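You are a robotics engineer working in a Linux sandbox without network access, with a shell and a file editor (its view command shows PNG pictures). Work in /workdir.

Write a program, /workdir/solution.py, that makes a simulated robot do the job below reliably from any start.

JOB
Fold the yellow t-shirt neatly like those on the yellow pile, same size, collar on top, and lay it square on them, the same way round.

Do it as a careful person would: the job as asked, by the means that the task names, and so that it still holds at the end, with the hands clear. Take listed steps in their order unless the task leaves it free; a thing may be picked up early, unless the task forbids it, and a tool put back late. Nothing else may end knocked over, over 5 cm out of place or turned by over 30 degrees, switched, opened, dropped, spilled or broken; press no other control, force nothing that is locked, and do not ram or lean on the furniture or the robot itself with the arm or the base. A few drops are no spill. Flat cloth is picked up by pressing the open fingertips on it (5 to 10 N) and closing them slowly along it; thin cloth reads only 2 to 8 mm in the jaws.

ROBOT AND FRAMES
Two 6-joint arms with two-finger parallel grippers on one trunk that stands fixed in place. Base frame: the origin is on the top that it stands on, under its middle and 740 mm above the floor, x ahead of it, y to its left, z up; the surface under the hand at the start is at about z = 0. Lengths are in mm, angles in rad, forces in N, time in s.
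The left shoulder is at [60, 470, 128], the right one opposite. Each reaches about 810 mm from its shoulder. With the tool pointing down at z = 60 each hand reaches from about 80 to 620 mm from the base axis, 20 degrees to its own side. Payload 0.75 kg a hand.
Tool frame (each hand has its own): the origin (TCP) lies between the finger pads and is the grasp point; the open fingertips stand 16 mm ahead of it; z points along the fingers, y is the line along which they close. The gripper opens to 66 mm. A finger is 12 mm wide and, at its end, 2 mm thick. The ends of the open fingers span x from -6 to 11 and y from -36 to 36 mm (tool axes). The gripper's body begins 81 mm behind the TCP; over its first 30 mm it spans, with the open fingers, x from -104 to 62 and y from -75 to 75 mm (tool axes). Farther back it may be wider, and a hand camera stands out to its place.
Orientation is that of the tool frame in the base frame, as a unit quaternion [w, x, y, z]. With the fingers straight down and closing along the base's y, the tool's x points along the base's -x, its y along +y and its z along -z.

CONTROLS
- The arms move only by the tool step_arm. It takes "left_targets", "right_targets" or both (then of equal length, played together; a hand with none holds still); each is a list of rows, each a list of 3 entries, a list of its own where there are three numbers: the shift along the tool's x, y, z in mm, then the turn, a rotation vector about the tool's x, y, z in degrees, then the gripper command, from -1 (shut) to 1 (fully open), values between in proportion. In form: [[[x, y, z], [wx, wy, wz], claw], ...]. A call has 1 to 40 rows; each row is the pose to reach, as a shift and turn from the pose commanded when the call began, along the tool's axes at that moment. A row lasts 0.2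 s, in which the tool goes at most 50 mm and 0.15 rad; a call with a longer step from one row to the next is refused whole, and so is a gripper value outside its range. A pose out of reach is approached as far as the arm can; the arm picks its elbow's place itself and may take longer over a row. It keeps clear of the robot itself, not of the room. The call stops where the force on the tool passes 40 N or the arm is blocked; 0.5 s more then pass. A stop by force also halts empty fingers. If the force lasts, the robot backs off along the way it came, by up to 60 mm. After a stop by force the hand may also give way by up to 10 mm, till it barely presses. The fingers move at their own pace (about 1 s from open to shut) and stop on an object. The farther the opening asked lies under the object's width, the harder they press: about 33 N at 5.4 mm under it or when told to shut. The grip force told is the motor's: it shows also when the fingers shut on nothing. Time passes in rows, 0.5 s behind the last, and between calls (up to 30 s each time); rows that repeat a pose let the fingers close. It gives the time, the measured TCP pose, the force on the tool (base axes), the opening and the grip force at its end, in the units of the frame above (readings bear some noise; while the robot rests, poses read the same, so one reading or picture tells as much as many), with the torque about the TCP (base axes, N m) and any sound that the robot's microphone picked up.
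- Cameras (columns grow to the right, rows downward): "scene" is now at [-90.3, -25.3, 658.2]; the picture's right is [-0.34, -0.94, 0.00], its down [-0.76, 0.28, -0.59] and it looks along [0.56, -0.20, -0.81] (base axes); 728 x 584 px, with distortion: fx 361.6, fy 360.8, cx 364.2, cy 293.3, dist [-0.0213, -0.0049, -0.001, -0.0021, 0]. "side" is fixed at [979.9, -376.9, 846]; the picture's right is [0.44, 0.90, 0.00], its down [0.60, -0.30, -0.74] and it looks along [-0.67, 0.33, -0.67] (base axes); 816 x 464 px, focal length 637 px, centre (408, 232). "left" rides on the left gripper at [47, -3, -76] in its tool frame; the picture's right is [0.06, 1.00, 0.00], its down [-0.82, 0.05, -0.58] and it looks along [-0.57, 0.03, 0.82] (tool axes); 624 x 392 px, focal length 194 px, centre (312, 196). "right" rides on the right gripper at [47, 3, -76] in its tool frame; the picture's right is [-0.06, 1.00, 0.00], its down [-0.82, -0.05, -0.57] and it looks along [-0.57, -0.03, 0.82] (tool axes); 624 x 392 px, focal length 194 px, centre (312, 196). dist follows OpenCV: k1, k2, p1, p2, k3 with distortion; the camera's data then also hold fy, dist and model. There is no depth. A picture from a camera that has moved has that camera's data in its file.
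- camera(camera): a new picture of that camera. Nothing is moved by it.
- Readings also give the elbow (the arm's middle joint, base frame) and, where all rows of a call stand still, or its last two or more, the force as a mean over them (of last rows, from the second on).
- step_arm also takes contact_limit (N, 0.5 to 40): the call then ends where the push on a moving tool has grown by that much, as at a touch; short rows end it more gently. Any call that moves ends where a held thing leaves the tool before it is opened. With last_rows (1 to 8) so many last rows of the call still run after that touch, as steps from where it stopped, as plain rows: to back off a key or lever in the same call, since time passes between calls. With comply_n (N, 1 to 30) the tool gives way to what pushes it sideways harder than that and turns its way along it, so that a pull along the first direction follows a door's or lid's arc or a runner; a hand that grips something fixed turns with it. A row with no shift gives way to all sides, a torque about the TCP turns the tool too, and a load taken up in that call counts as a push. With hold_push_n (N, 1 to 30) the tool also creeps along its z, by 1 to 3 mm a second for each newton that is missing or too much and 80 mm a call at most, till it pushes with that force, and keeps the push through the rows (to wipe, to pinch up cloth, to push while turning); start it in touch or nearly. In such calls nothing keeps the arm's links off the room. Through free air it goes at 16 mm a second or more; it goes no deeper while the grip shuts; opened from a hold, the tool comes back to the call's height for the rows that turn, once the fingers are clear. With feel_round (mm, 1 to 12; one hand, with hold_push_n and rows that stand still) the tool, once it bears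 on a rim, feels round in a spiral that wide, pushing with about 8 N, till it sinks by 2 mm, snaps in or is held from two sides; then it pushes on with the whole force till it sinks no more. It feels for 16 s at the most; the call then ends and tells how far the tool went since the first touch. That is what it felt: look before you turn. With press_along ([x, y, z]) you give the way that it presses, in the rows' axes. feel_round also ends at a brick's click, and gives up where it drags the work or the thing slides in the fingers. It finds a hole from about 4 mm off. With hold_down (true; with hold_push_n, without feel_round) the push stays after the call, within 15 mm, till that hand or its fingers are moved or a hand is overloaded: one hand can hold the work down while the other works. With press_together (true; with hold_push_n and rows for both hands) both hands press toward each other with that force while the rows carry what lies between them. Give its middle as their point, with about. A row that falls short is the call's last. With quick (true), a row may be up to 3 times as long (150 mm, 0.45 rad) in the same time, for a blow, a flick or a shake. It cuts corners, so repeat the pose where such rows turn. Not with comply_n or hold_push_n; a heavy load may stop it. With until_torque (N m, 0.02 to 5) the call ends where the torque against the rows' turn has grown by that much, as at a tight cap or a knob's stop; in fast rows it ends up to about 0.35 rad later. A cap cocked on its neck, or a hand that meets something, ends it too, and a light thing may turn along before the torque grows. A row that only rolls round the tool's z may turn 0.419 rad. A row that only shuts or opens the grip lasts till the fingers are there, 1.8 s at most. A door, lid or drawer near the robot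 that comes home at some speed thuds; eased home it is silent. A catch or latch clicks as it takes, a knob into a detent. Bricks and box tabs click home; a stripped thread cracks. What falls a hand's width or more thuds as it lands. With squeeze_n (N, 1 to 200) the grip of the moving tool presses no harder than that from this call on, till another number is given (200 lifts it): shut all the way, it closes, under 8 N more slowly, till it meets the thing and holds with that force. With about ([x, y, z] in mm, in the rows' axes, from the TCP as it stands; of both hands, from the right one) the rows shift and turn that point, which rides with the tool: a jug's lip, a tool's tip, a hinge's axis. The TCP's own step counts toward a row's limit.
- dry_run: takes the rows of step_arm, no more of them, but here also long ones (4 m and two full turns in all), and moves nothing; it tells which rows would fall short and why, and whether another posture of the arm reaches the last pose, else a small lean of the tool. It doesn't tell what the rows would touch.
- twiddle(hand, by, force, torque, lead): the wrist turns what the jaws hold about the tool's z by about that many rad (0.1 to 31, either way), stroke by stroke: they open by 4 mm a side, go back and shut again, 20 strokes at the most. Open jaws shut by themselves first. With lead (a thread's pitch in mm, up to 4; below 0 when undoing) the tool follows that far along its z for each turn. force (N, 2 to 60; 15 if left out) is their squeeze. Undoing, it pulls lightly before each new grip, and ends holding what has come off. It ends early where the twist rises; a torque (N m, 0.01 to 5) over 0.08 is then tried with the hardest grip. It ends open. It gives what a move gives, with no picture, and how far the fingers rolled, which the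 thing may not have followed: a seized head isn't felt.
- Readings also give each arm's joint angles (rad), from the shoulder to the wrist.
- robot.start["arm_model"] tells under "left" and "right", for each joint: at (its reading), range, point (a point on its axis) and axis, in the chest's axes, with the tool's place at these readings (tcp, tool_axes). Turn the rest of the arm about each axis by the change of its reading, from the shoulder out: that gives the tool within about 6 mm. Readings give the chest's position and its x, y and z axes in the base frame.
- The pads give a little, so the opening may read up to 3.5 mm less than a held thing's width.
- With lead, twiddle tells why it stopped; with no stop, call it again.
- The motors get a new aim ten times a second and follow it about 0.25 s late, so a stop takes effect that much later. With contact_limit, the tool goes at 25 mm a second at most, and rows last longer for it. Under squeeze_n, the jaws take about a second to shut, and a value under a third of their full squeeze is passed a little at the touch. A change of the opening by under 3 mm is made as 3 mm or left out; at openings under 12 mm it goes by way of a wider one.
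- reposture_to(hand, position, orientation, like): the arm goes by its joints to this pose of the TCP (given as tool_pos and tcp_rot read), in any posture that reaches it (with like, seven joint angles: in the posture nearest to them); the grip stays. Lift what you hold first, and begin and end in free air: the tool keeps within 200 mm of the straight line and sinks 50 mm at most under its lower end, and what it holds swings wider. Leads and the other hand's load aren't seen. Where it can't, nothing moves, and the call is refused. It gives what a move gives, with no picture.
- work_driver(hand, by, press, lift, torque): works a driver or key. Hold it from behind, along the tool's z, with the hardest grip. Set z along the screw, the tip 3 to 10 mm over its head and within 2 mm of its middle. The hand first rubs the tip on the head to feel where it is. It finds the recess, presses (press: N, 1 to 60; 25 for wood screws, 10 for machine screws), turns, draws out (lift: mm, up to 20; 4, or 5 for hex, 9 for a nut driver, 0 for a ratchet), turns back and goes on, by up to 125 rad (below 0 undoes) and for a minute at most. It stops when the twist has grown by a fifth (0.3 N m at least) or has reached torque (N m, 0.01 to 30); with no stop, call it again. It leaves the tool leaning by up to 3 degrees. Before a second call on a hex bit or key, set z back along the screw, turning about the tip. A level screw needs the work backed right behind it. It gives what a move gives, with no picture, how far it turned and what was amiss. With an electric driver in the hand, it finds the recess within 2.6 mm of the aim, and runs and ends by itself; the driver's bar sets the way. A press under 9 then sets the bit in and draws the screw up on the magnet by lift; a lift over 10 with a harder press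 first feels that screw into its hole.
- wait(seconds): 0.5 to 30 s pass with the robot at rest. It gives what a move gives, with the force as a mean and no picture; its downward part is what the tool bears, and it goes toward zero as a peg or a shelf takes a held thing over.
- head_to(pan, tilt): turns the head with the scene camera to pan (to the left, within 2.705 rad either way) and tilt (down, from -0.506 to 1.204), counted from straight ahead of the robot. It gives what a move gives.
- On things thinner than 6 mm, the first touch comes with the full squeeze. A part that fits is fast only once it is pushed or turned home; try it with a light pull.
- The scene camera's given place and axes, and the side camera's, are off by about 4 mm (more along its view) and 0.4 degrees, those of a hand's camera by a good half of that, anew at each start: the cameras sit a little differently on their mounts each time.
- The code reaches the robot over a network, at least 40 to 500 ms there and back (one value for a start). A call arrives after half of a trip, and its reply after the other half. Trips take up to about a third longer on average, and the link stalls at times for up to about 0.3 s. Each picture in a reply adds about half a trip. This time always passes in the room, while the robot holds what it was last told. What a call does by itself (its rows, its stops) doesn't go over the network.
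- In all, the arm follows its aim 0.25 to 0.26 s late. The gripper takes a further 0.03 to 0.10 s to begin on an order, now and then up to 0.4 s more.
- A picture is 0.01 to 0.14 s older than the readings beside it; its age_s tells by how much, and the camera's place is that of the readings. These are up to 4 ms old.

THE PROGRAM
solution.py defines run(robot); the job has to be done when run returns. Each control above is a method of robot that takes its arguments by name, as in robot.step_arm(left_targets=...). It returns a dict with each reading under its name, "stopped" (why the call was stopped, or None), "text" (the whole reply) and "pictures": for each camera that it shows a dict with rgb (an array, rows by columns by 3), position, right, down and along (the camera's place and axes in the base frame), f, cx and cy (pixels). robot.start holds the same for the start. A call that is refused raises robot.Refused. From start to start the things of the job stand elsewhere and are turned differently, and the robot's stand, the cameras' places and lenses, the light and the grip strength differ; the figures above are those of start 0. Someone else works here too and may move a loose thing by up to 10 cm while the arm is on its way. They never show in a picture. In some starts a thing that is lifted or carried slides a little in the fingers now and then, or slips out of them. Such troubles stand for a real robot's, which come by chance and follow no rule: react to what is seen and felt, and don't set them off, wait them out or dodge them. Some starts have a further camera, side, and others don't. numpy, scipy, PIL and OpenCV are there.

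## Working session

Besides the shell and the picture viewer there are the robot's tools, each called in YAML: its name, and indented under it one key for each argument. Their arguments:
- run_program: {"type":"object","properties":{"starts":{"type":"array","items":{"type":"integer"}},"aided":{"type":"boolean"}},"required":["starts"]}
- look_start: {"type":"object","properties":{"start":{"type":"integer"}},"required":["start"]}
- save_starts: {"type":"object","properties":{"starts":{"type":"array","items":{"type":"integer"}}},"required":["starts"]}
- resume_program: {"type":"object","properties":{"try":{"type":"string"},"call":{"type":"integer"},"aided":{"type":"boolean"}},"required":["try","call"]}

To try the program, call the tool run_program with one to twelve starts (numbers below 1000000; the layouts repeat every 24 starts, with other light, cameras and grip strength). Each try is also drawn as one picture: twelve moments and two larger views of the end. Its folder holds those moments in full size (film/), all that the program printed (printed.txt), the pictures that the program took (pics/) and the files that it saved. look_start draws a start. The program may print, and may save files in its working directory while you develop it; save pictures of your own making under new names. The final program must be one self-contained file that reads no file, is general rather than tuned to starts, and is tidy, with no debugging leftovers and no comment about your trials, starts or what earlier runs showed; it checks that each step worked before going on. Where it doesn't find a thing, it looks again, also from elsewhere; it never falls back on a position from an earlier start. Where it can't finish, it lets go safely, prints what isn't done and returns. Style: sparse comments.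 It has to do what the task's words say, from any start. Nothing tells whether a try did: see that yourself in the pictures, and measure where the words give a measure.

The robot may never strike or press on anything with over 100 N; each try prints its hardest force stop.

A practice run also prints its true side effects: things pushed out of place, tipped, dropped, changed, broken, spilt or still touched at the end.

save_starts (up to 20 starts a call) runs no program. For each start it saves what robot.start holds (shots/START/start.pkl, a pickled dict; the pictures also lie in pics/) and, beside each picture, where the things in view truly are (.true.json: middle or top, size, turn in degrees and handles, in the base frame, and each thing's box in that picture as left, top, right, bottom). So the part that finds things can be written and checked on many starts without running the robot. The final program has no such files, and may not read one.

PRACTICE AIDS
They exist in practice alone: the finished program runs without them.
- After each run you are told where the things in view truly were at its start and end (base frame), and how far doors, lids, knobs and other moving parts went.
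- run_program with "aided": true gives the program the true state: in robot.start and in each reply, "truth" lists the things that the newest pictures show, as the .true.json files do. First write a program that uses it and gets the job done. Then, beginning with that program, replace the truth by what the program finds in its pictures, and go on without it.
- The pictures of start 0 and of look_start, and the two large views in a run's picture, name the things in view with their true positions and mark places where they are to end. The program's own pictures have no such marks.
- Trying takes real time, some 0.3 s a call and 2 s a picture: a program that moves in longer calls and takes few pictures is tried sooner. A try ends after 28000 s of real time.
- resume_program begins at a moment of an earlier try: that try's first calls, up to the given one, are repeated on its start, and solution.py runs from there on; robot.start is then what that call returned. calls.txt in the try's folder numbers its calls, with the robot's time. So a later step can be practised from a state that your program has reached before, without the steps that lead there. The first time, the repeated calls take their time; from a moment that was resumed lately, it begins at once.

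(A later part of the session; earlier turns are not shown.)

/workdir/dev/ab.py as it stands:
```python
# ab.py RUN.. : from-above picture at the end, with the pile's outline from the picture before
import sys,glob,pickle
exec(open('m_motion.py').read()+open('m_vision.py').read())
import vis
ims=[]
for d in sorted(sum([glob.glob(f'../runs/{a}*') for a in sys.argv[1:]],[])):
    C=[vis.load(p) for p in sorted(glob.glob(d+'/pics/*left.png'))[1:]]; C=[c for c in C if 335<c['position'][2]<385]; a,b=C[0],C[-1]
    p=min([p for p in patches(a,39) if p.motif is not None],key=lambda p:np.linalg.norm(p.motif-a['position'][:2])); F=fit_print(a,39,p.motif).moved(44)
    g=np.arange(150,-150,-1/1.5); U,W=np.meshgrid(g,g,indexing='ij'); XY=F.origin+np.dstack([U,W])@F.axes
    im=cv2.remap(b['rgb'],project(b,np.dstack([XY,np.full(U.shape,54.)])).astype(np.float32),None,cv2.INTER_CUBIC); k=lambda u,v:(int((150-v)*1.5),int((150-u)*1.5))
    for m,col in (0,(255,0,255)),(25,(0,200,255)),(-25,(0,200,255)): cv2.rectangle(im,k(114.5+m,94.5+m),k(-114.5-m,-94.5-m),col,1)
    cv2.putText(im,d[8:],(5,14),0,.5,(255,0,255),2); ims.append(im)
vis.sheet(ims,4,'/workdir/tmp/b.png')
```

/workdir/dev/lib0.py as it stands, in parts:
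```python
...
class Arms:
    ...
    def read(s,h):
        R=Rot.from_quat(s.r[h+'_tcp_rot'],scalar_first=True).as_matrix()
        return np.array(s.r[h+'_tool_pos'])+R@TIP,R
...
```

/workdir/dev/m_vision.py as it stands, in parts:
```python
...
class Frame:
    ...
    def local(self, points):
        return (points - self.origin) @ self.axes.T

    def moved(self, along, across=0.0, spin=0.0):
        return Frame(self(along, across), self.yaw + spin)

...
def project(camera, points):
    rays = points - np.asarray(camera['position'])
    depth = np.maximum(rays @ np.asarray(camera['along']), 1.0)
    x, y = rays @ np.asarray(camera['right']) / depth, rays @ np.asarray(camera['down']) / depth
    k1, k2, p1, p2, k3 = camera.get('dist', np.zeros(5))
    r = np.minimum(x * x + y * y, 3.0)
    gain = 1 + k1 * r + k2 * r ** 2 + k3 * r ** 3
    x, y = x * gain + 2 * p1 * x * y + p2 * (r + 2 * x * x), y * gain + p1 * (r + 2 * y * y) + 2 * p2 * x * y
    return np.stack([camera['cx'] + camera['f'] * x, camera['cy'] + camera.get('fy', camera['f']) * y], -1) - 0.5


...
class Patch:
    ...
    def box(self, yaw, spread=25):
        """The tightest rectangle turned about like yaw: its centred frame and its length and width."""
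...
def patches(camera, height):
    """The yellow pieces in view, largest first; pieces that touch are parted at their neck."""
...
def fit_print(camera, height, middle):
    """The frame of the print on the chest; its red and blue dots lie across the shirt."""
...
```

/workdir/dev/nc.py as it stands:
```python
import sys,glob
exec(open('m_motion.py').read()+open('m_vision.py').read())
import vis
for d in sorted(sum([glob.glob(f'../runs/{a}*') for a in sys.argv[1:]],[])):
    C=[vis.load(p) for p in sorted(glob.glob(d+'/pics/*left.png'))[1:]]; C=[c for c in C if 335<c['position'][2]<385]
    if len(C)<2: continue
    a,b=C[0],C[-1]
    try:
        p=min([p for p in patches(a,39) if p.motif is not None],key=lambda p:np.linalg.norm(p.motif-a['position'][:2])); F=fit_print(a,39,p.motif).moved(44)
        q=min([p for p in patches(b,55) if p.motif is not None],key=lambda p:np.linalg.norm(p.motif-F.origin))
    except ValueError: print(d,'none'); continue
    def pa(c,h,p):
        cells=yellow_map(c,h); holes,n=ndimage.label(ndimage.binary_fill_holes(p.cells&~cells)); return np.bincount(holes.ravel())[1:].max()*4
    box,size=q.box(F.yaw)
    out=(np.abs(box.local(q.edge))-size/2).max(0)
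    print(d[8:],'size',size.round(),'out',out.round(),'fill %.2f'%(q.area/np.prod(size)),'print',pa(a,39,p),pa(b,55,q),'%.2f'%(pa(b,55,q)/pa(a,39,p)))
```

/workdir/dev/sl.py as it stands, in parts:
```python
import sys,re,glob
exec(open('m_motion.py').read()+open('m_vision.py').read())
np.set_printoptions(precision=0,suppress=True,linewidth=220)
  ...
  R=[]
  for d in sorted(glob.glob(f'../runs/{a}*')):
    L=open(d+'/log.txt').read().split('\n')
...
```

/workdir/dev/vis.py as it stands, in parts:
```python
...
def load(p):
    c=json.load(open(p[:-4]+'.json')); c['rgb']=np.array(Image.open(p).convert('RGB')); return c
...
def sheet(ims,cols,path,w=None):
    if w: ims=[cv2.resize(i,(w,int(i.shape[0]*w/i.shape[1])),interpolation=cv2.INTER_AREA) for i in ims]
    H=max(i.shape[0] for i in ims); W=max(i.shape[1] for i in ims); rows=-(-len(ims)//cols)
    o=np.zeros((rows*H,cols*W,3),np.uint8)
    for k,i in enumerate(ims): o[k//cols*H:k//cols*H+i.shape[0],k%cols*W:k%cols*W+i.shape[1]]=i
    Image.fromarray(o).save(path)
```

run_program:
  starts: [36,37,38,39,40,41,42,43,44,45,46,47]

```text
start 36: the program ran to its end; ended at 226 s after 104 calls; force stops 0; side effects: none; picture: runs/059_start36/film.png
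truly, at the start (base frame, mm): yellow t-shirt middle [418.0, 85.0, 2.0], its own corners (two of the hem, then the upper outer ends) [[153.0, 189.0, 2.0], [234.0, -134.0, 2.0], [591.0, -132.0, 3.0], [467.0, 357.0, 3.0]], the middle of its top edge [615.0, 134.0, 2.0], 100% lying open; wooden chest middle [324.0, -305.0, 39.0], turned -90.0 degrees; folded yellow t-shirt middle [354.0, 477.0, 31.0], turned -72.0 degrees; folded yellow t-shirt middle [367.0, 477.0, 10.0], turned -74.0 degrees; wooden foot middle [239.0, -360.0, 17.0], turned -90.0 degrees; wooden pelvis middle [325.0, -410.0, 27.0], turned -90.0 degrees
truly, at the end (base frame, mm): yellow t-shirt middle [344.0, 480.0, 54.0], its own corners (two of the hem, then the upper outer ends) [[403.0, 539.0, 44.0], [441.0, 468.0, 51.0], [375.0, 520.0, 59.0], [380.0, 458.0, 43.0]], the middle of its top edge [455.0, 515.0, 43.0], 29% lying open; wooden chest middle [324.0, -305.0, 39.0], turned -90.0 degrees; wooden foot middle [239.0, -360.0, 17.0], turned -90.0 degrees; wooden pelvis middle [325.0, -410.0, 27.0], turned -90.0 degrees; wooden foot middle [239.0, -420.0, 17.0], turned -90.0 degrees; folded yellow t-shirt middle [353.0, 482.0, 31.0], turned -71.0 degrees; folded yellow t-shirt middle [367.0, 480.0, 10.0], turned -74.0 degrees; figure plinth middle [295.0, -540.0, 15.0], turned -90.0 degrees; wooden thigh middle [354.0, -665.0, 51.0], turned -90.0 degrees
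The shirt lies folded on the pile.

start 37: the program ran to its end; ended at 197 s after 104 calls; force stops 0; side effects: none; picture: runs/059_start37/film.png
truly, at the start (base frame, mm): yellow t-shirt middle [405.0, -55.0, 2.0], its own corners (two of the hem, then the upper outer ends) [[149.0, 70.0, 2.0], [205.0, -258.0, 2.0], [561.0, -284.0, 3.0], [476.0, 213.0, 3.0]], the middle of its top edge [605.0, -21.0, 2.0], 100% lying open; folded yellow t-shirt middle [255.0, 260.0, 31.0], turned -94.0 degrees; folded yellow t-shirt middle [265.0, 247.0, 10.0], turned -97.0 degrees; wooden chest middle [324.0, -455.0, 39.0], turned -90.0 degrees; wooden foot middle [239.0, -510.0, 17.0], turned -90.0 degrees
truly, at the end (base frame, mm): yellow t-shirt middle [248.0, 266.0, 56.0], its own corners (two of the hem, then the upper outer ends) [[327.0, 270.0, 43.0], [321.0, 244.0, 43.0], [287.0, 299.0, 60.0], [242.0, 230.0, 43.0]], the middle of its top edge [364.0, 250.0, 43.0], 27% lying open; folded yellow t-shirt middle [255.0, 260.0, 31.0], turned -94.0 degrees; folded yellow t-shirt middle [265.0, 247.0, 10.0], turned -97.0 degrees; wooden chest middle [324.0, -455.0, 39.0], turned -90.0 degrees; wooden foot middle [239.0, -510.0, 17.0], turned -90.0 degrees; wooden pelvis middle [325.0, -560.0, 27.0], turned -90.0 degrees; wooden foot middle [239.0, -570.0, 17.0], turned -90.0 degrees
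The shirt lies folded on the pile.

start 38: the program ran to its end; ended at 219 s after 111 calls; force stops 0; side effects: none; picture: runs/059_start38/film.png
truly, at the start (base frame, mm): yellow t-shirt middle [402.0, -113.0, 2.0], its own corners (two of the hem, then the upper outer ends) [[192.0, 80.0, 2.0], [152.0, -250.0, 2.0], [486.0, -377.0, 3.0], [546.0, 124.0, 3.0]], the middle of its top edge [603.0, -137.0, 2.0], 100% lying open; folded yellow t-shirt middle [296.0, 330.0, 31.0], turned -62.0 degrees; folded yellow t-shirt middle [308.0, 325.0, 10.0], turned -64.0 degrees; wooden chest middle [324.0, -455.0, 39.0], turned -90.0 degrees; wooden foot middle [239.0, -510.0, 17.0], turned -90.0 degrees
truly, at the end (base frame, mm): yellow t-shirt middle [283.0, 321.0, 54.0], its own corners (two of the hem, then the upper outer ends) [[325.0, 363.0, 43.0], [364.0, 341.0, 43.0], [302.0, 358.0, 50.0], [316.0, 295.0, 43.0]], the middle of its top edge [385.0, 377.0, 43.0], 28% lying open; folded yellow t-shirt middle [296.0, 330.0, 31.0], turned -62.0 degrees; folded yellow t-shirt middle [308.0, 325.0, 10.0], turned -64.0 degrees; wooden chest middle [324.0, -455.0, 39.0], turned -90.0 degrees; wooden foot middle [239.0, -510.0, 17.0], turned -90.0 degrees; wooden pelvis middle [325.0, -560.0, 27.0], turned -90.0 degrees; wooden foot middle [239.0, -570.0, 17.0], turned -90.0 degrees
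The shirt lies folded on the pile.

start 39: the program ran to its end; ended at 232 s after 104 calls; force stops 0; side effects: none; picture: runs/059_start39/film.png
truly, at the start (base frame, mm): yellow t-shirt middle [415.0, 121.0, 2.0], its own corners (two of the hem, then the upper outer ends) [[154.0, 237.0, 2.0], [222.0, -89.0, 2.0], [579.0, -102.0, 3.0], [476.0, 392.0, 3.0]], the middle of its top edge [614.0, 163.0, 2.0], 100% lying open; wooden chest middle [324.0, -255.0, 39.0], turned -90.0 degrees; wooden foot middle [239.0, -310.0, 17.0], turned -90.0 degrees; wooden pelvis middle [325.0, -360.0, 27.0], turned -90.0 degrees; wooden foot middle [239.0, -370.0, 17.0], turned -90.0 degrees; folded yellow t-shirt middle [290.0, 524.0, 31.0], turned -79.0 degrees; folded yellow t-shirt middle [305.0, 528.0, 10.0], turned -80.0 degrees
truly, at the end (base frame, mm): yellow t-shirt middle [288.0, 519.0, 54.0], its own corners (two of the hem, then the upper outer ends) [[362.0, 560.0, 43.0], [373.0, 514.0, 52.0], [310.0, 572.0, 51.0], [300.0, 492.0, 43.0]], the middle of its top edge [402.0, 543.0, 41.0], 29% lying open; wooden chest middle [324.0, -255.0, 39.0], turned -90.0 degrees; wooden pelvis middle [325.0, -360.0, 27.0], turned -90.0 degrees; wooden foot middle [239.0, -310.0, 17.0], turned -90.0 degrees; wooden foot middle [239.0, -370.0, 17.0], turned -90.0 degrees; folded yellow t-shirt middle [290.0, 526.0, 31.0], turned -79.0 degrees; figure plinth middle [295.0, -490.0, 15.0], turned -90.0 degrees; folded yellow t-shirt middle [305.0, 531.0, 10.0], turned -80.0 degrees; wooden thigh middle [354.0, -615.0, 51.0], turned -90.0 degrees; wooden head middle [294.0, -615.0, 32.0], turned -90.0 degrees; leaflet middle [588.0, -530.0, 133.0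], turned -90.0 degrees; wooden upper arm middle [227.0, -620.0, 13.0], turned -90.0 degrees
The shirt lies folded on the pile.

start 40: the program ran to its end; ended at 215 s after 105 calls; force stops 0; side effects: none; picture: runs/059_start40/film.png
truly, at the start (base frame, mm): yellow t-shirt middle [372.0, -74.0, 2.0], its own corners (two of the hem, then the upper outer ends) [[109.0, 36.0, 2.0], [185.0, -289.0, 2.0], [541.0, -293.0, 3.0], [426.0, 198.0, 3.0]], the middle of its top edge [569.0, -27.0, 2.0], 100% lying open; folded yellow t-shirt middle [252.0, 261.0, 31.0], turned -57.0 degrees; folded yellow t-shirt middle [263.0, 257.0, 10.0], turned -60.0 degrees; wooden chest middle [324.0, -455.0, 39.0], turned -90.0 degrees; wooden foot middle [239.0, -510.0, 17.0], turned -90.0 degrees
truly, at the end (base frame, mm): yellow t-shirt middle [244.0, 247.0, 56.0], its own corners (two of the hem, then the upper outer ends) [[303.0, 299.0, 43.0], [313.0, 273.0, 47.0], [255.0, 300.0, 54.0], [273.0, 218.0, 43.0]], the middle of its top edge [346.0, 310.0, 43.0], 28% lying open; folded yellow t-shirt middle [252.0, 261.0, 31.0], turned -57.0 degrees; folded yellow t-shirt middle [263.0, 257.0, 10.0], turned -60.0 degrees; wooden chest middle [324.0, -455.0, 39.0], turned -90.0 degrees; wooden foot middle [239.0, -510.0, 17.0], turned -90.0 degrees; wooden pelvis middle [325.0, -560.0, 27.0], turned -90.0 degrees; wooden foot middle [239.0, -570.0, 17.0], turned -90.0 degrees
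The shirt lies folded on the pile.

start 41: the program ran to its end; ended at 215 s after 117 calls; force stops 0; side effects: none; picture: runs/059_start41/film.png
truly, at the start (base frame, mm): yellow t-shirt middle [318.0, -21.0, 2.0], its own corners (two of the hem, then the upper outer ends) [[115.0, 179.0, 2.0], [64.0, -150.0, 2.0], [393.0, -288.0, 3.0], [470.0, 211.0, 3.0]], the middle of its top edge [519.0, -52.0, 2.0], 100% lying open; folded yellow t-shirt middle [433.0, 409.0, 31.0], turned -107.0 degrees; folded yellow t-shirt middle [440.0, 399.0, 10.0], turned -110.0 degrees; wooden chest middle [274.0, -405.0, 39.0], turned -90.0 degrees; wooden foot middle [189.0, -460.0, 17.0], turned -90.0 degrees; wooden pelvis middle [275.0, -510.0, 27.0], turned -90.0 degrees
truly, at the end (base frame, mm): yellow t-shirt middle [428.0, 425.0, 53.0], its own corners (two of the hem, then the upper outer ends) [[505.0, 427.0, 43.0], [515.0, 385.0, 55.0], [459.0, 473.0, 50.0], [436.0, 381.0, 43.0]], the middle of its top edge [544.0, 405.0, 43.0], 27% lying open; wooden chest middle [274.0, -405.0, 39.0], turned -90.0 degrees; folded yellow t-shirt middle [437.0, 413.0, 31.0], turned -107.0 degrees; folded yellow t-shirt middle [443.0, 402.0, 10.0], turned -110.0 degrees; wooden foot middle [189.0, -460.0, 17.0], turned -90.0 degrees; wooden pelvis middle [275.0, -510.0, 27.0], turned -90.0 degrees; wooden foot middle [189.0, -520.0, 17.0], turned -90.0 degrees
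The shirt lies folded on the pile.

start 42: the program ran to its end; ended at 198 s after 104 calls; force stops 0; side effects: none; picture: runs/059_start42/film.png
truly, at the start (base frame, mm): yellow t-shirt middle [427.0, -86.0, 2.0], its own corners (two of the hem, then the upper outer ends) [[158.0, 9.0, 2.0], [251.0, -310.0, 2.0], [607.0, -297.0, 3.0], [467.0, 188.0, 3.0]], the middle of its top edge [622.0, -30.0, 2.0], 100% lying open; folded yellow t-shirt middle [286.0, 328.0, 31.0], turned -113.0 degrees; folded yellow t-shirt middle [291.0, 322.0, 10.0], turned -115.0 degrees; wooden chest middle [324.0, -455.0, 39.0], turned -90.0 degrees; wooden foot middle [239.0, -510.0, 17.0], turned -90.0 degrees
truly, at the end (base frame, mm): yellow t-shirt middle [278.0, 325.0, 57.0], its own corners (two of the hem, then the upper outer ends) [[337.0, 324.0, 43.0], [316.0, 263.0, 47.0], [328.0, 334.0, 58.0], [275.0, 295.0, 42.0]], the middle of its top edge [383.0, 283.0, 43.0], 28% lying open; folded yellow t-shirt middle [286.0, 328.0, 31.0], turned -113.0 degrees; folded yellow t-shirt middle [291.0, 322.0, 10.0], turned -115.0 degrees; wooden chest middle [324.0, -455.0, 39.0], turned -90.0 degrees; wooden foot middle [239.0, -510.0, 17.0], turned -90.0 degrees; wooden pelvis middle [325.0, -560.0, 27.0], turned -90.0 degrees; wooden foot middle [239.0, -570.0, 17.0], turned -90.0 degrees
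The shirt lies folded on the pile.

start 43: the program ran to its end; ended at 181 s after 107 calls; force stops 0; side effects: none; picture: runs/059_start43/film.png
truly, at the start (base frame, mm): yellow t-shirt middle [399.0, -89.0, 2.0], its own corners (two of the hem, then the upper outer ends) [[211.0, 125.0, 2.0], [136.0, -199.0, 2.0], [454.0, -361.0, 3.0], [567.0, 131.0, 3.0]], the middle of its top edge [597.0, -135.0, 2.0], 100% lying open; folded yellow t-shirt middle [223.0, 267.0, 31.0], turned -68.0 degrees; folded yellow t-shirt middle [236.0, 265.0, 10.0], turned -71.0 degrees; wooden chest middle [324.0, -455.0, 39.0], turned -90.0 degrees; wooden foot middle [239.0, -510.0, 17.0], turned -90.0 degrees; wooden pelvis middle [325.0, -560.0, 27.0], turned -90.0 degrees; wooden foot middle [239.0, -570.0, 17.0], turned -90.0 degrees
truly, at the end (base frame, mm): yellow t-shirt middle [221.0, 268.0, 56.0], its own corners (two of the hem, then the upper outer ends) [[281.0, 313.0, 45.0], [306.0, 282.0, 45.0], [238.0, 317.0, 59.0], [249.0, 223.0, 43.0]], the middle of its top edge [329.0, 323.0, 38.0], 26% lying open; folded yellow t-shirt middle [223.0, 267.0, 31.0], turned -68.0 degrees; folded yellow t-shirt middle [236.0, 265.0, 10.0], turned -71.0 degrees; wooden chest middle [324.0, -455.0, 39.0], turned -90.0 degrees; wooden foot middle [239.0, -510.0, 17.0], turned -90.0 degrees; wooden pelvis middle [325.0, -560.0, 27.0], turned -90.0 degrees; wooden foot middle [239.0, -570.0, 17.0], turned -90.0 degrees
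The shirt lies folded on the pile.

start 44: the program ran to its end; ended at 210 s after 116 calls; force stops 0; side effects: none; picture: runs/059_start44/film.png
truly, at the start (base frame, mm): yellow t-shirt middle [380.0, 74.0, 2.0], its own corners (two of the hem, then the upper outer ends) [[176.0, 273.0, 2.0], [126.0, -56.0, 2.0], [456.0, -192.0, 3.0], [531.0, 307.0, 3.0]], the middle of its top edge [581.0, 44.0, 2.0], 100% lying open; folded yellow t-shirt middle [298.0, 480.0, 31.0], turned -84.0 degrees; folded yellow t-shirt middle [311.0, 477.0, 10.0], turned -87.0 degrees; wooden chest middle [274.0, -305.0, 39.0], turned -90.0 degrees; wooden foot middle [189.0, -360.0, 17.0], turned -90.0 degrees; wooden pelvis middle [275.0, -410.0, 27.0], turned -90.0 degrees
truly, at the end (base frame, mm): yellow t-shirt middle [292.0, 472.0, 54.0], its own corners (two of the hem, then the upper outer ends) [[357.0, 488.0, 43.0], [380.0, 464.0, 43.0], [312.0, 523.0, 59.0], [296.0, 441.0, 43.0]], the middle of its top edge [408.0, 497.0, 43.0], 27% lying open; wooden chest middle [274.0, -305.0, 39.0], turned -90.0 degrees; wooden pelvis middle [275.0, -410.0, 27.0], turned -90.0 degrees; wooden foot middle [189.0, -360.0, 17.0], turned -90.0 degrees; folded yellow t-shirt middle [298.0, 480.0, 31.0], turned -84.0 degrees; wooden foot middle [189.0, -420.0, 17.0], turned -90.0 degrees; folded yellow t-shirt middle [311.0, 477.0, 10.0], turned -87.0 degrees; figure plinth middle [245.0, -540.0, 15.0], turned -90.0 degrees; leaflet middle [538.0, -580.0, 133.0], turned -90.0 degrees; wooden thigh middle [304.0, -665.0, 51.0], turned -90.0 degrees
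The shirt lies folded on the pile.

start 45: the program ran to its end; ended at 195 s after 112 calls; force stops 0; side effects: none; picture: runs/059_start45/film.png
truly, at the start (base frame, mm): yellow t-shirt middle [368.0, -100.0, 2.0], its own corners (two of the hem, then the upper outer ends) [[136.0, 66.0, 2.0], [137.0, -267.0, 2.0], [484.0, -352.0, 3.0], [482.0, 153.0, 3.0]], the middle of its top edge [571.0, -99.0, 2.0], 100% lying open; folded yellow t-shirt middle [264.0, 286.0, 31.0], turned -57.0 degrees; folded yellow t-shirt middle [275.0, 282.0, 10.0], turned -59.0 degrees; wooden chest middle [324.0, -455.0, 39.0], turned -90.0 degrees; wooden foot middle [239.0, -510.0, 17.0], turned -90.0 degrees
truly, at the end (base frame, mm): yellow t-shirt middle [253.0, 272.0, 55.0], its own corners (two of the hem, then the upper outer ends) [[304.0, 318.0, 43.0], [317.0, 292.0, 43.0], [256.0, 317.0, 51.0], [268.0, 252.0, 42.0]], the middle of its top edge [348.0, 336.0, 46.0], 27% lying open; folded yellow t-shirt middle [264.0, 286.0, 31.0], turned -57.0 degrees; folded yellow t-shirt middle [275.0, 282.0, 10.0], turned -59.0 degrees; wooden chest middle [324.0, -455.0, 39.0], turned -90.0 degrees; wooden foot middle [239.0, -510.0, 17.0], turned -90.0 degrees; wooden pelvis middle [325.0, -560.0, 27.0], turned -90.0 degrees; wooden foot middle [239.0, -570.0, 17.0], turned -90.0 degrees
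The shirt lies folded on the pile.

start 46: the program ran to its end; ended at 189 s after 102 calls; force stops 0; side effects: none; picture: runs/059_start46/film.png
truly, at the start (base frame, mm): yellow t-shirt middle [362.0, 53.0, 2.0], its own corners (two of the hem, then the upper outer ends) [[119.0, 203.0, 2.0], [143.0, -130.0, 2.0], [495.0, -190.0, 3.0], [458.0, 313.0, 3.0]], the middle of its top edge [564.0, 68.0, 2.0], 100% lying open; leaflet middle [538.0, -580.0, 133.0], turned -90.0 degrees; wooden pelvis middle [275.0, -410.0, 27.0], turned -90.0 degrees; figure plinth middle [245.0, -540.0, 15.0], turned -90.0 degrees; wooden thigh middle [304.0, -665.0, 51.0], turned -90.0 degrees; wooden chest middle [274.0, -305.0, 39.0], turned -90.0 degrees; wooden foot middle [189.0, -420.0, 17.0], turned -90.0 degrees; wooden head middle [244.0, -665.0, 32.0], turned -90.0 degrees; wooden foot middle [189.0, -360.0, 17.0], turned -90.0 degrees; folded yellow t-shirt middle [297.0, 515.0, 31.0], turned -107.0 degrees; folded yellow t-shirt middle [303.0, 505.0, 10.0], turned -109.0 degrees; wooden shin middle [244.0, -718.0, 47.0], turned -90.0 degrees; wooden upper arm middle [177.0, -670.0, 13.0], turned -90.0 degrees; peg board middle [274.0, -745.0, 11.0], turned -90.0 degrees
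truly, at the end (base frame, mm): yellow t-shirt middle [309.0, 516.0, 56.0], its own corners (two of the hem, then the upper outer ends) [[382.0, 488.0, 43.0], [386.0, 480.0, 43.0], [362.0, 529.0, 52.0], [306.0, 448.0, 43.0]], the middle of its top edge [413.0, 489.0, 31.0], 24% lying open; wooden chest middle [274.0, -305.0, 39.0], turned -90.0 degrees; wooden pelvis middle [275.0, -410.0, 27.0], turned -90.0 degrees; wooden foot middle [189.0, -360.0, 17.0], turned -90.0 degrees; wooden foot middle [189.0, -420.0, 17.0], turned -90.0 degrees; folded yellow t-shirt middle [297.0, 515.0, 31.0], turned -107.0 degrees; folded yellow t-shirt middle [303.0, 505.0, 10.0], turned -109.0 degrees; figure plinth middle [245.0, -540.0, 15.0], turned -90.0 degrees; leaflet middle [538.0, -580.0, 133.0], turned -90.0 degrees
The shirt lies folded on the pile.

start 47: the program ran to its end; ended at 191 s after 111 calls; force stops 0; side effects: none; picture: runs/059_start47/film.png
truly, at the start (base frame, mm): yellow t-shirt middle [364.0, 112.0, 2.0], its own corners (two of the hem, then the upper outer ends) [[107.0, 235.0, 2.0], [166.0, -93.0, 2.0], [522.0, -116.0, 3.0], [432.0, 381.0, 3.0]], the middle of its top edge [564.0, 148.0, 2.0], 100% lying open; wooden chest middle [324.0, -255.0, 39.0], turned -90.0 degrees; folded yellow t-shirt middle [296.0, 517.0, 31.0], turned -68.0 degrees; folded yellow t-shirt middle [309.0, 514.0, 10.0], turned -70.0 degrees; wooden foot middle [239.0, -310.0, 17.0], turned -90.0 degrees; wooden pelvis middle [325.0, -360.0, 27.0], turned -90.0 degrees; wooden foot middle [239.0, -370.0, 17.0], turned -90.0 degrees
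truly, at the end (base frame, mm): yellow t-shirt middle [287.0, 521.0, 54.0], its own corners (two of the hem, then the upper outer ends) [[351.0, 562.0, 43.0], [381.0, 531.0, 47.0], [308.0, 573.0, 56.0], [312.0, 486.0, 43.0]], the middle of its top edge [395.0, 566.0, 43.0], 27% lying open; wooden chest middle [324.0, -255.0, 39.0], turned -90.0 degrees; wooden pelvis middle [325.0, -360.0, 27.0], turned -90.0 degrees; wooden foot middle [239.0, -310.0, 17.0], turned -90.0 degrees; wooden foot middle [239.0, -370.0, 17.0], turned -90.0 degrees; folded yellow t-shirt middle [296.0, 517.0, 31.0], turned -68.0 degrees; figure plinth middle [295.0, -490.0, 15.0], turned -90.0 degrees; folded yellow t-shirt middle [309.0, 514.0, 10.0], turned -70.0 degrees; wooden thigh middle [354.0, -615.0, 51.0], turned -90.0 degrees; wooden head middle [294.0, -615.0, 32.0], turned -90.0 degrees; leaflet middle [588.0, -530.0, 133.0], turned -90.0 degrees; wooden upper arm middle [227.0, -620.0, 13.0], turned -90.0 degrees
The shirt lies folded on the pile.
```

```bash
cd /workdir/dev; python3 nc.py 059; python3 ab.py 059
```

```text
059_start36 size [219. 189.] out [7. 4.] fill 1.00 print 8348 8664 1.04
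059_start37 size [215. 178.] out [8. 6.] fill 1.00 print 8492 8712 1.03
059_start38 size [218. 184.] out [12.  5.] fill 1.00 print 8876 8792 0.99
059_start39 size [218. 185.] out [11.  2.] fill 1.00 print 8468 8548 1.01
059_start40 size [217. 180.] out [10.  5.] fill 1.00 print 8308 8624 1.04
059_start41 size [213. 178.] out [6. 9.] fill 1.00 print 8488 8488 1.00
059_start42 size [214. 188.] out [10.  8.] fill 1.00 print 8376 8468 1.01
059_start43 size [219. 169.] out [10.  5.] fill 1.00 print 8416 8636 1.03
059_start44 size [216. 181.] out [8. 6.] fill 1.00 print 8440 8280 0.98
059_start45 size [208. 179.] out [12.  4.] fill 1.00 print 8124 7620 0.94
059_start46 size [210. 161.] out [6. 4.] fill 0.99 print 8192 8748 1.07
059_start47 size [216. 173.] out [9. 4.] fill 1.00 print 8384 8404 1.00
```

View /workdir/tmp/b.png

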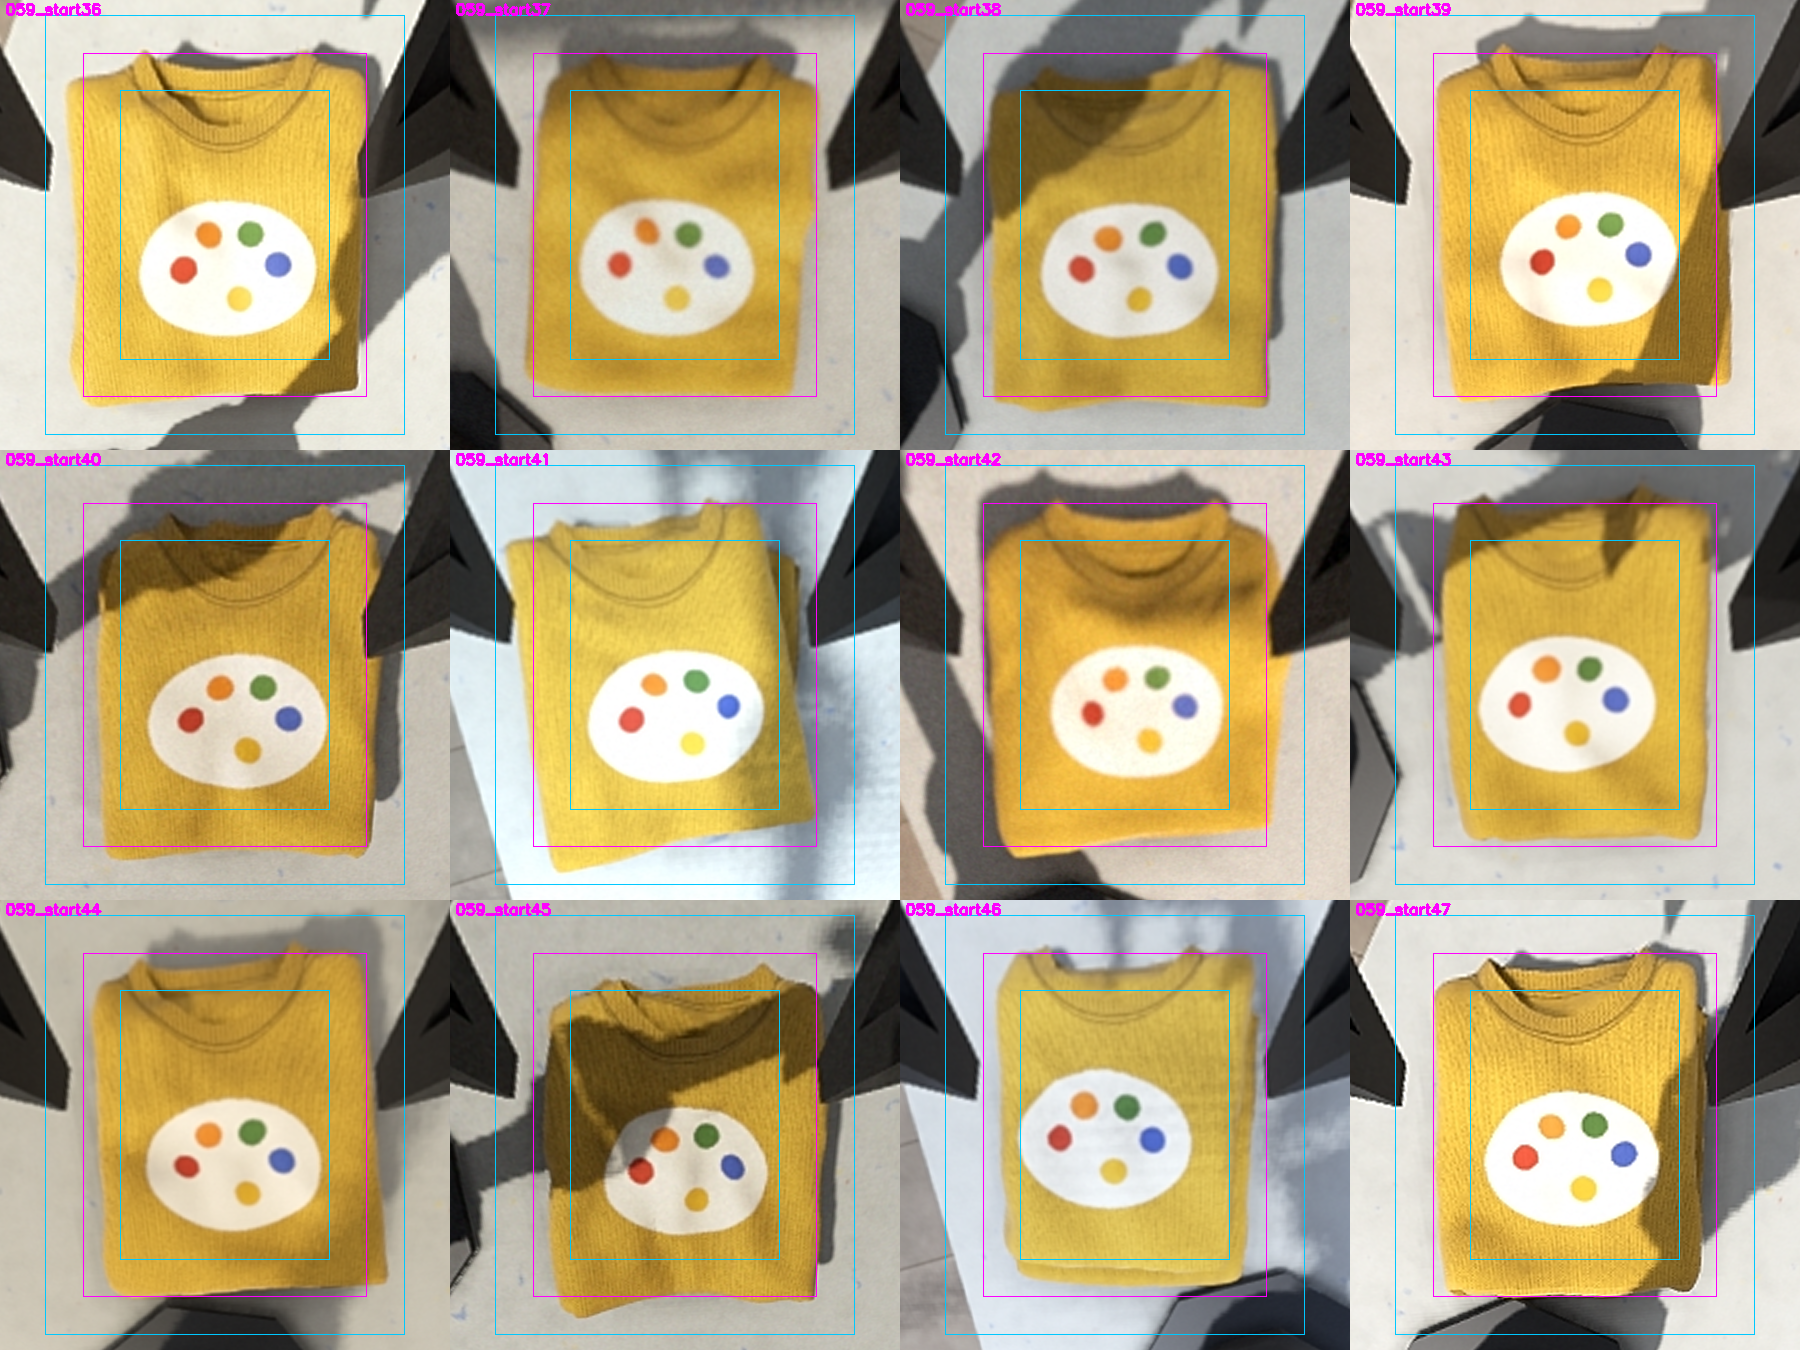

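```bash
cd /workdir/dev; cat > ab2.py <<'E'
# all from-above pictures of some tries, with the pile's real outline
import sys,glob,pickle
exec(open('m_motion.py').read()+open('m_vision.py').read())
import vis
ims=[]
for d in sorted(sum([glob.glob(f'../runs/{a}') for a in sys.argv[1:]],[])):
    C=[vis.load(p) for p in sorted(glob.glob(d+'/pics/*left.png'))[1:]]; C=[c for c in C if 335<c['position'][2]<385]; a=C[0]
    p=min([p for p in patches(a,39) if p.motif is not None],key=lambda p:np.linalg.norm(p.motif-a['position'][:2])); F=fit_print(a,39,p.motif).moved(44)
    p=min(patches(a,30),key=lambda p:np.linalg.norm(p.middle-F.origin))
    g=np.arange(150,-150,-1/1.5); U,W=np.meshgrid(g,g,indexing='ij'); XY=F.origin+np.dstack([U,W])@F.axes
    for n,b in enumerate(C):
        z=54. if n else 30.
        im=cv2.remap(b['rgb'],project(b,np.dstack([XY,np.full(U.shape,z)])).astype(np.float32),None,cv2.INTER_CUBIC); k=lambda u,v:(int((150-v)*1.5),int((150-u)*1.5))
        for e in F.local(p.edge): cv2.circle(im,k(*e),0,(255,0,255),1)
        q=min(patches(b,z),key=lambda p:np.linalg.norm(p.middle-F.origin)); B,s=q.box(F.yaw); E=B.local(q.edge)
        print(d[8:],n,'box',s.round(),'extent',(np.ptp(E,axis=0)+2).round(),F.local(B.origin).round(),round(B.yaw-F.yaw,1),'print',F.local(q.motif).round(),round(fit_print(b,z,q.motif).yaw-F.yaw,1))
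        cv2.putText(im,d[8:]+f' {n}',(5,14),0,.5,(255,0,255),2); ims.append(im)
vis.sheet(ims,4,'/workdir/tmp/b.png')
E
python3 ab2.py '059*'; python3 ab2.py 059_start41 059_start46 059_start43 >/dev/null
```

```text
059_start36 0 box [212. 178.] extent [224. 188.] [-5.  0.] -0.5 print [-44.   1.] 0.0
059_start36 1 box [219. 189.] extent [234. 199.] [-4.  5.] 0.5 print [-29.  -1.] 0.9
059_start37 0 box [212. 176.] extent [223. 184.] [-5. -3.] -0.5 print [-44.  -0.] 0.0
059_start37 1 box [216. 179.] extent [230. 187.] [-4.  4.] -4.0 print [-28.   6.] -3.4
059_start38 0 box [212. 181.] extent [226. 188.] [-6. -4.] 0.5 print [-45.  -1.] -0.0
059_start38 1 box [222. 184.] extent [238. 192.] [-12.  -6.] 1.0 print [-36.  -3.] -0.8
059_start38 2 box [219. 184.] extent [238. 193.] [-9. -5.] 0.5 print [-30.  -2.] -0.9
059_start39 0 box [213. 177.] extent [227. 185.] [-6. -2.] 0.0 print [-44.   0.] 0.0
059_start39 1 box [219. 186.] extent [234. 192.] [-0. -5.] 4.0 print [-23.  -9.] 2.1
059_start40 0 box [210. 178.] extent [221. 188.] [-7. -2.] 0.0 print [-44.   0.] -0.0
059_start40 1 box [217. 181.] extent [234. 192.] [-9. -9.] 2.5 print [-31.  -9.] -1.7
059_start41 0 box [206. 174.] extent [218. 181.] [-8. -1.] 0.0 print [-44.   0.] 0.1
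059_start41 1 box [216. 182.] extent [229. 197.] [-7. 11.] 8.5 print [-32.   8.] 9.9
059_start41 2 box [215. 180.] extent [230. 194.] [-6.  9.] 7.5 print [-28.   1.] 6.7
059_start41 3 box [214. 179.] extent [230. 192.] [-5.  9.] 8.0 print [-27.  -1.] 5.7
059_start42 0 box [213. 177.] extent [223. 188.] [-4. -1.] 0.0 print [-44.   0.] -0.0
059_start42 1 box [215. 189.] extent [236. 200.] [-2. -6.] 2.0 print [-24.  -8.] 2.1
059_start43 0 box [212. 179.] extent [223. 191.] [-4. -2.] 1.0 print [-44.  -0.] -0.0
059_start43 1 box [220. 170.] extent [233. 178.] [ 3. -2.] 1.0 print [-19.   6.] 0.7
059_start44 0 box [212. 178.] extent [225. 187.] [-6. -3.] -0.5 print [-44.  -0.] -0.1
059_start44 1 box [217. 188.] extent [228. 199.] [  1. -13.] 6.0 print [-22. -21.] 5.4
059_start44 2 box [217. 181.] extent [230. 188.] [-1. -9.] 3.0 print [-26.  -8.] 1.9
059_start44 3 box [217. 181.] extent [231. 191.] [-2. -8.] 5.5 print [-26.  -6.] 1.1
059_start45 0 box [208. 177.] extent [221. 186.] [-6. -2.] 0.0 print [-44.   0.] 0.1
059_start45 1 box [211. 182.] extent [234. 192.] [-15.  -9.] 0.5 print [-39. -11.] 0.9
059_start45 2 box [209. 180.] extent [229. 189.] [-12.  -7.] 2.0 print [-31.  -7.] -0.2
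059_start46 0 box [205. 172.] extent [217. 182.] [-6. -3.] -0.5 print [-44.  -1.] -0.0
059_start46 1 box [210. 162.] extent [222. 171.] [ 1. -1.] 1.0 print [-9. 13.] -3.3
059_start47 0 box [211. 177.] extent [224. 184.] [-8. -2.] -0.5 print [-45.  -0.] -0.0
059_start47 1 box [219. 178.] extent [232. 190.] [-8.  5.] 4.0 print [-29.  10.] 1.6
059_start47 2 box [216. 174.] extent [228. 184.] [-3.  4.] 2.0 print [-23.   2.] -0.3
```

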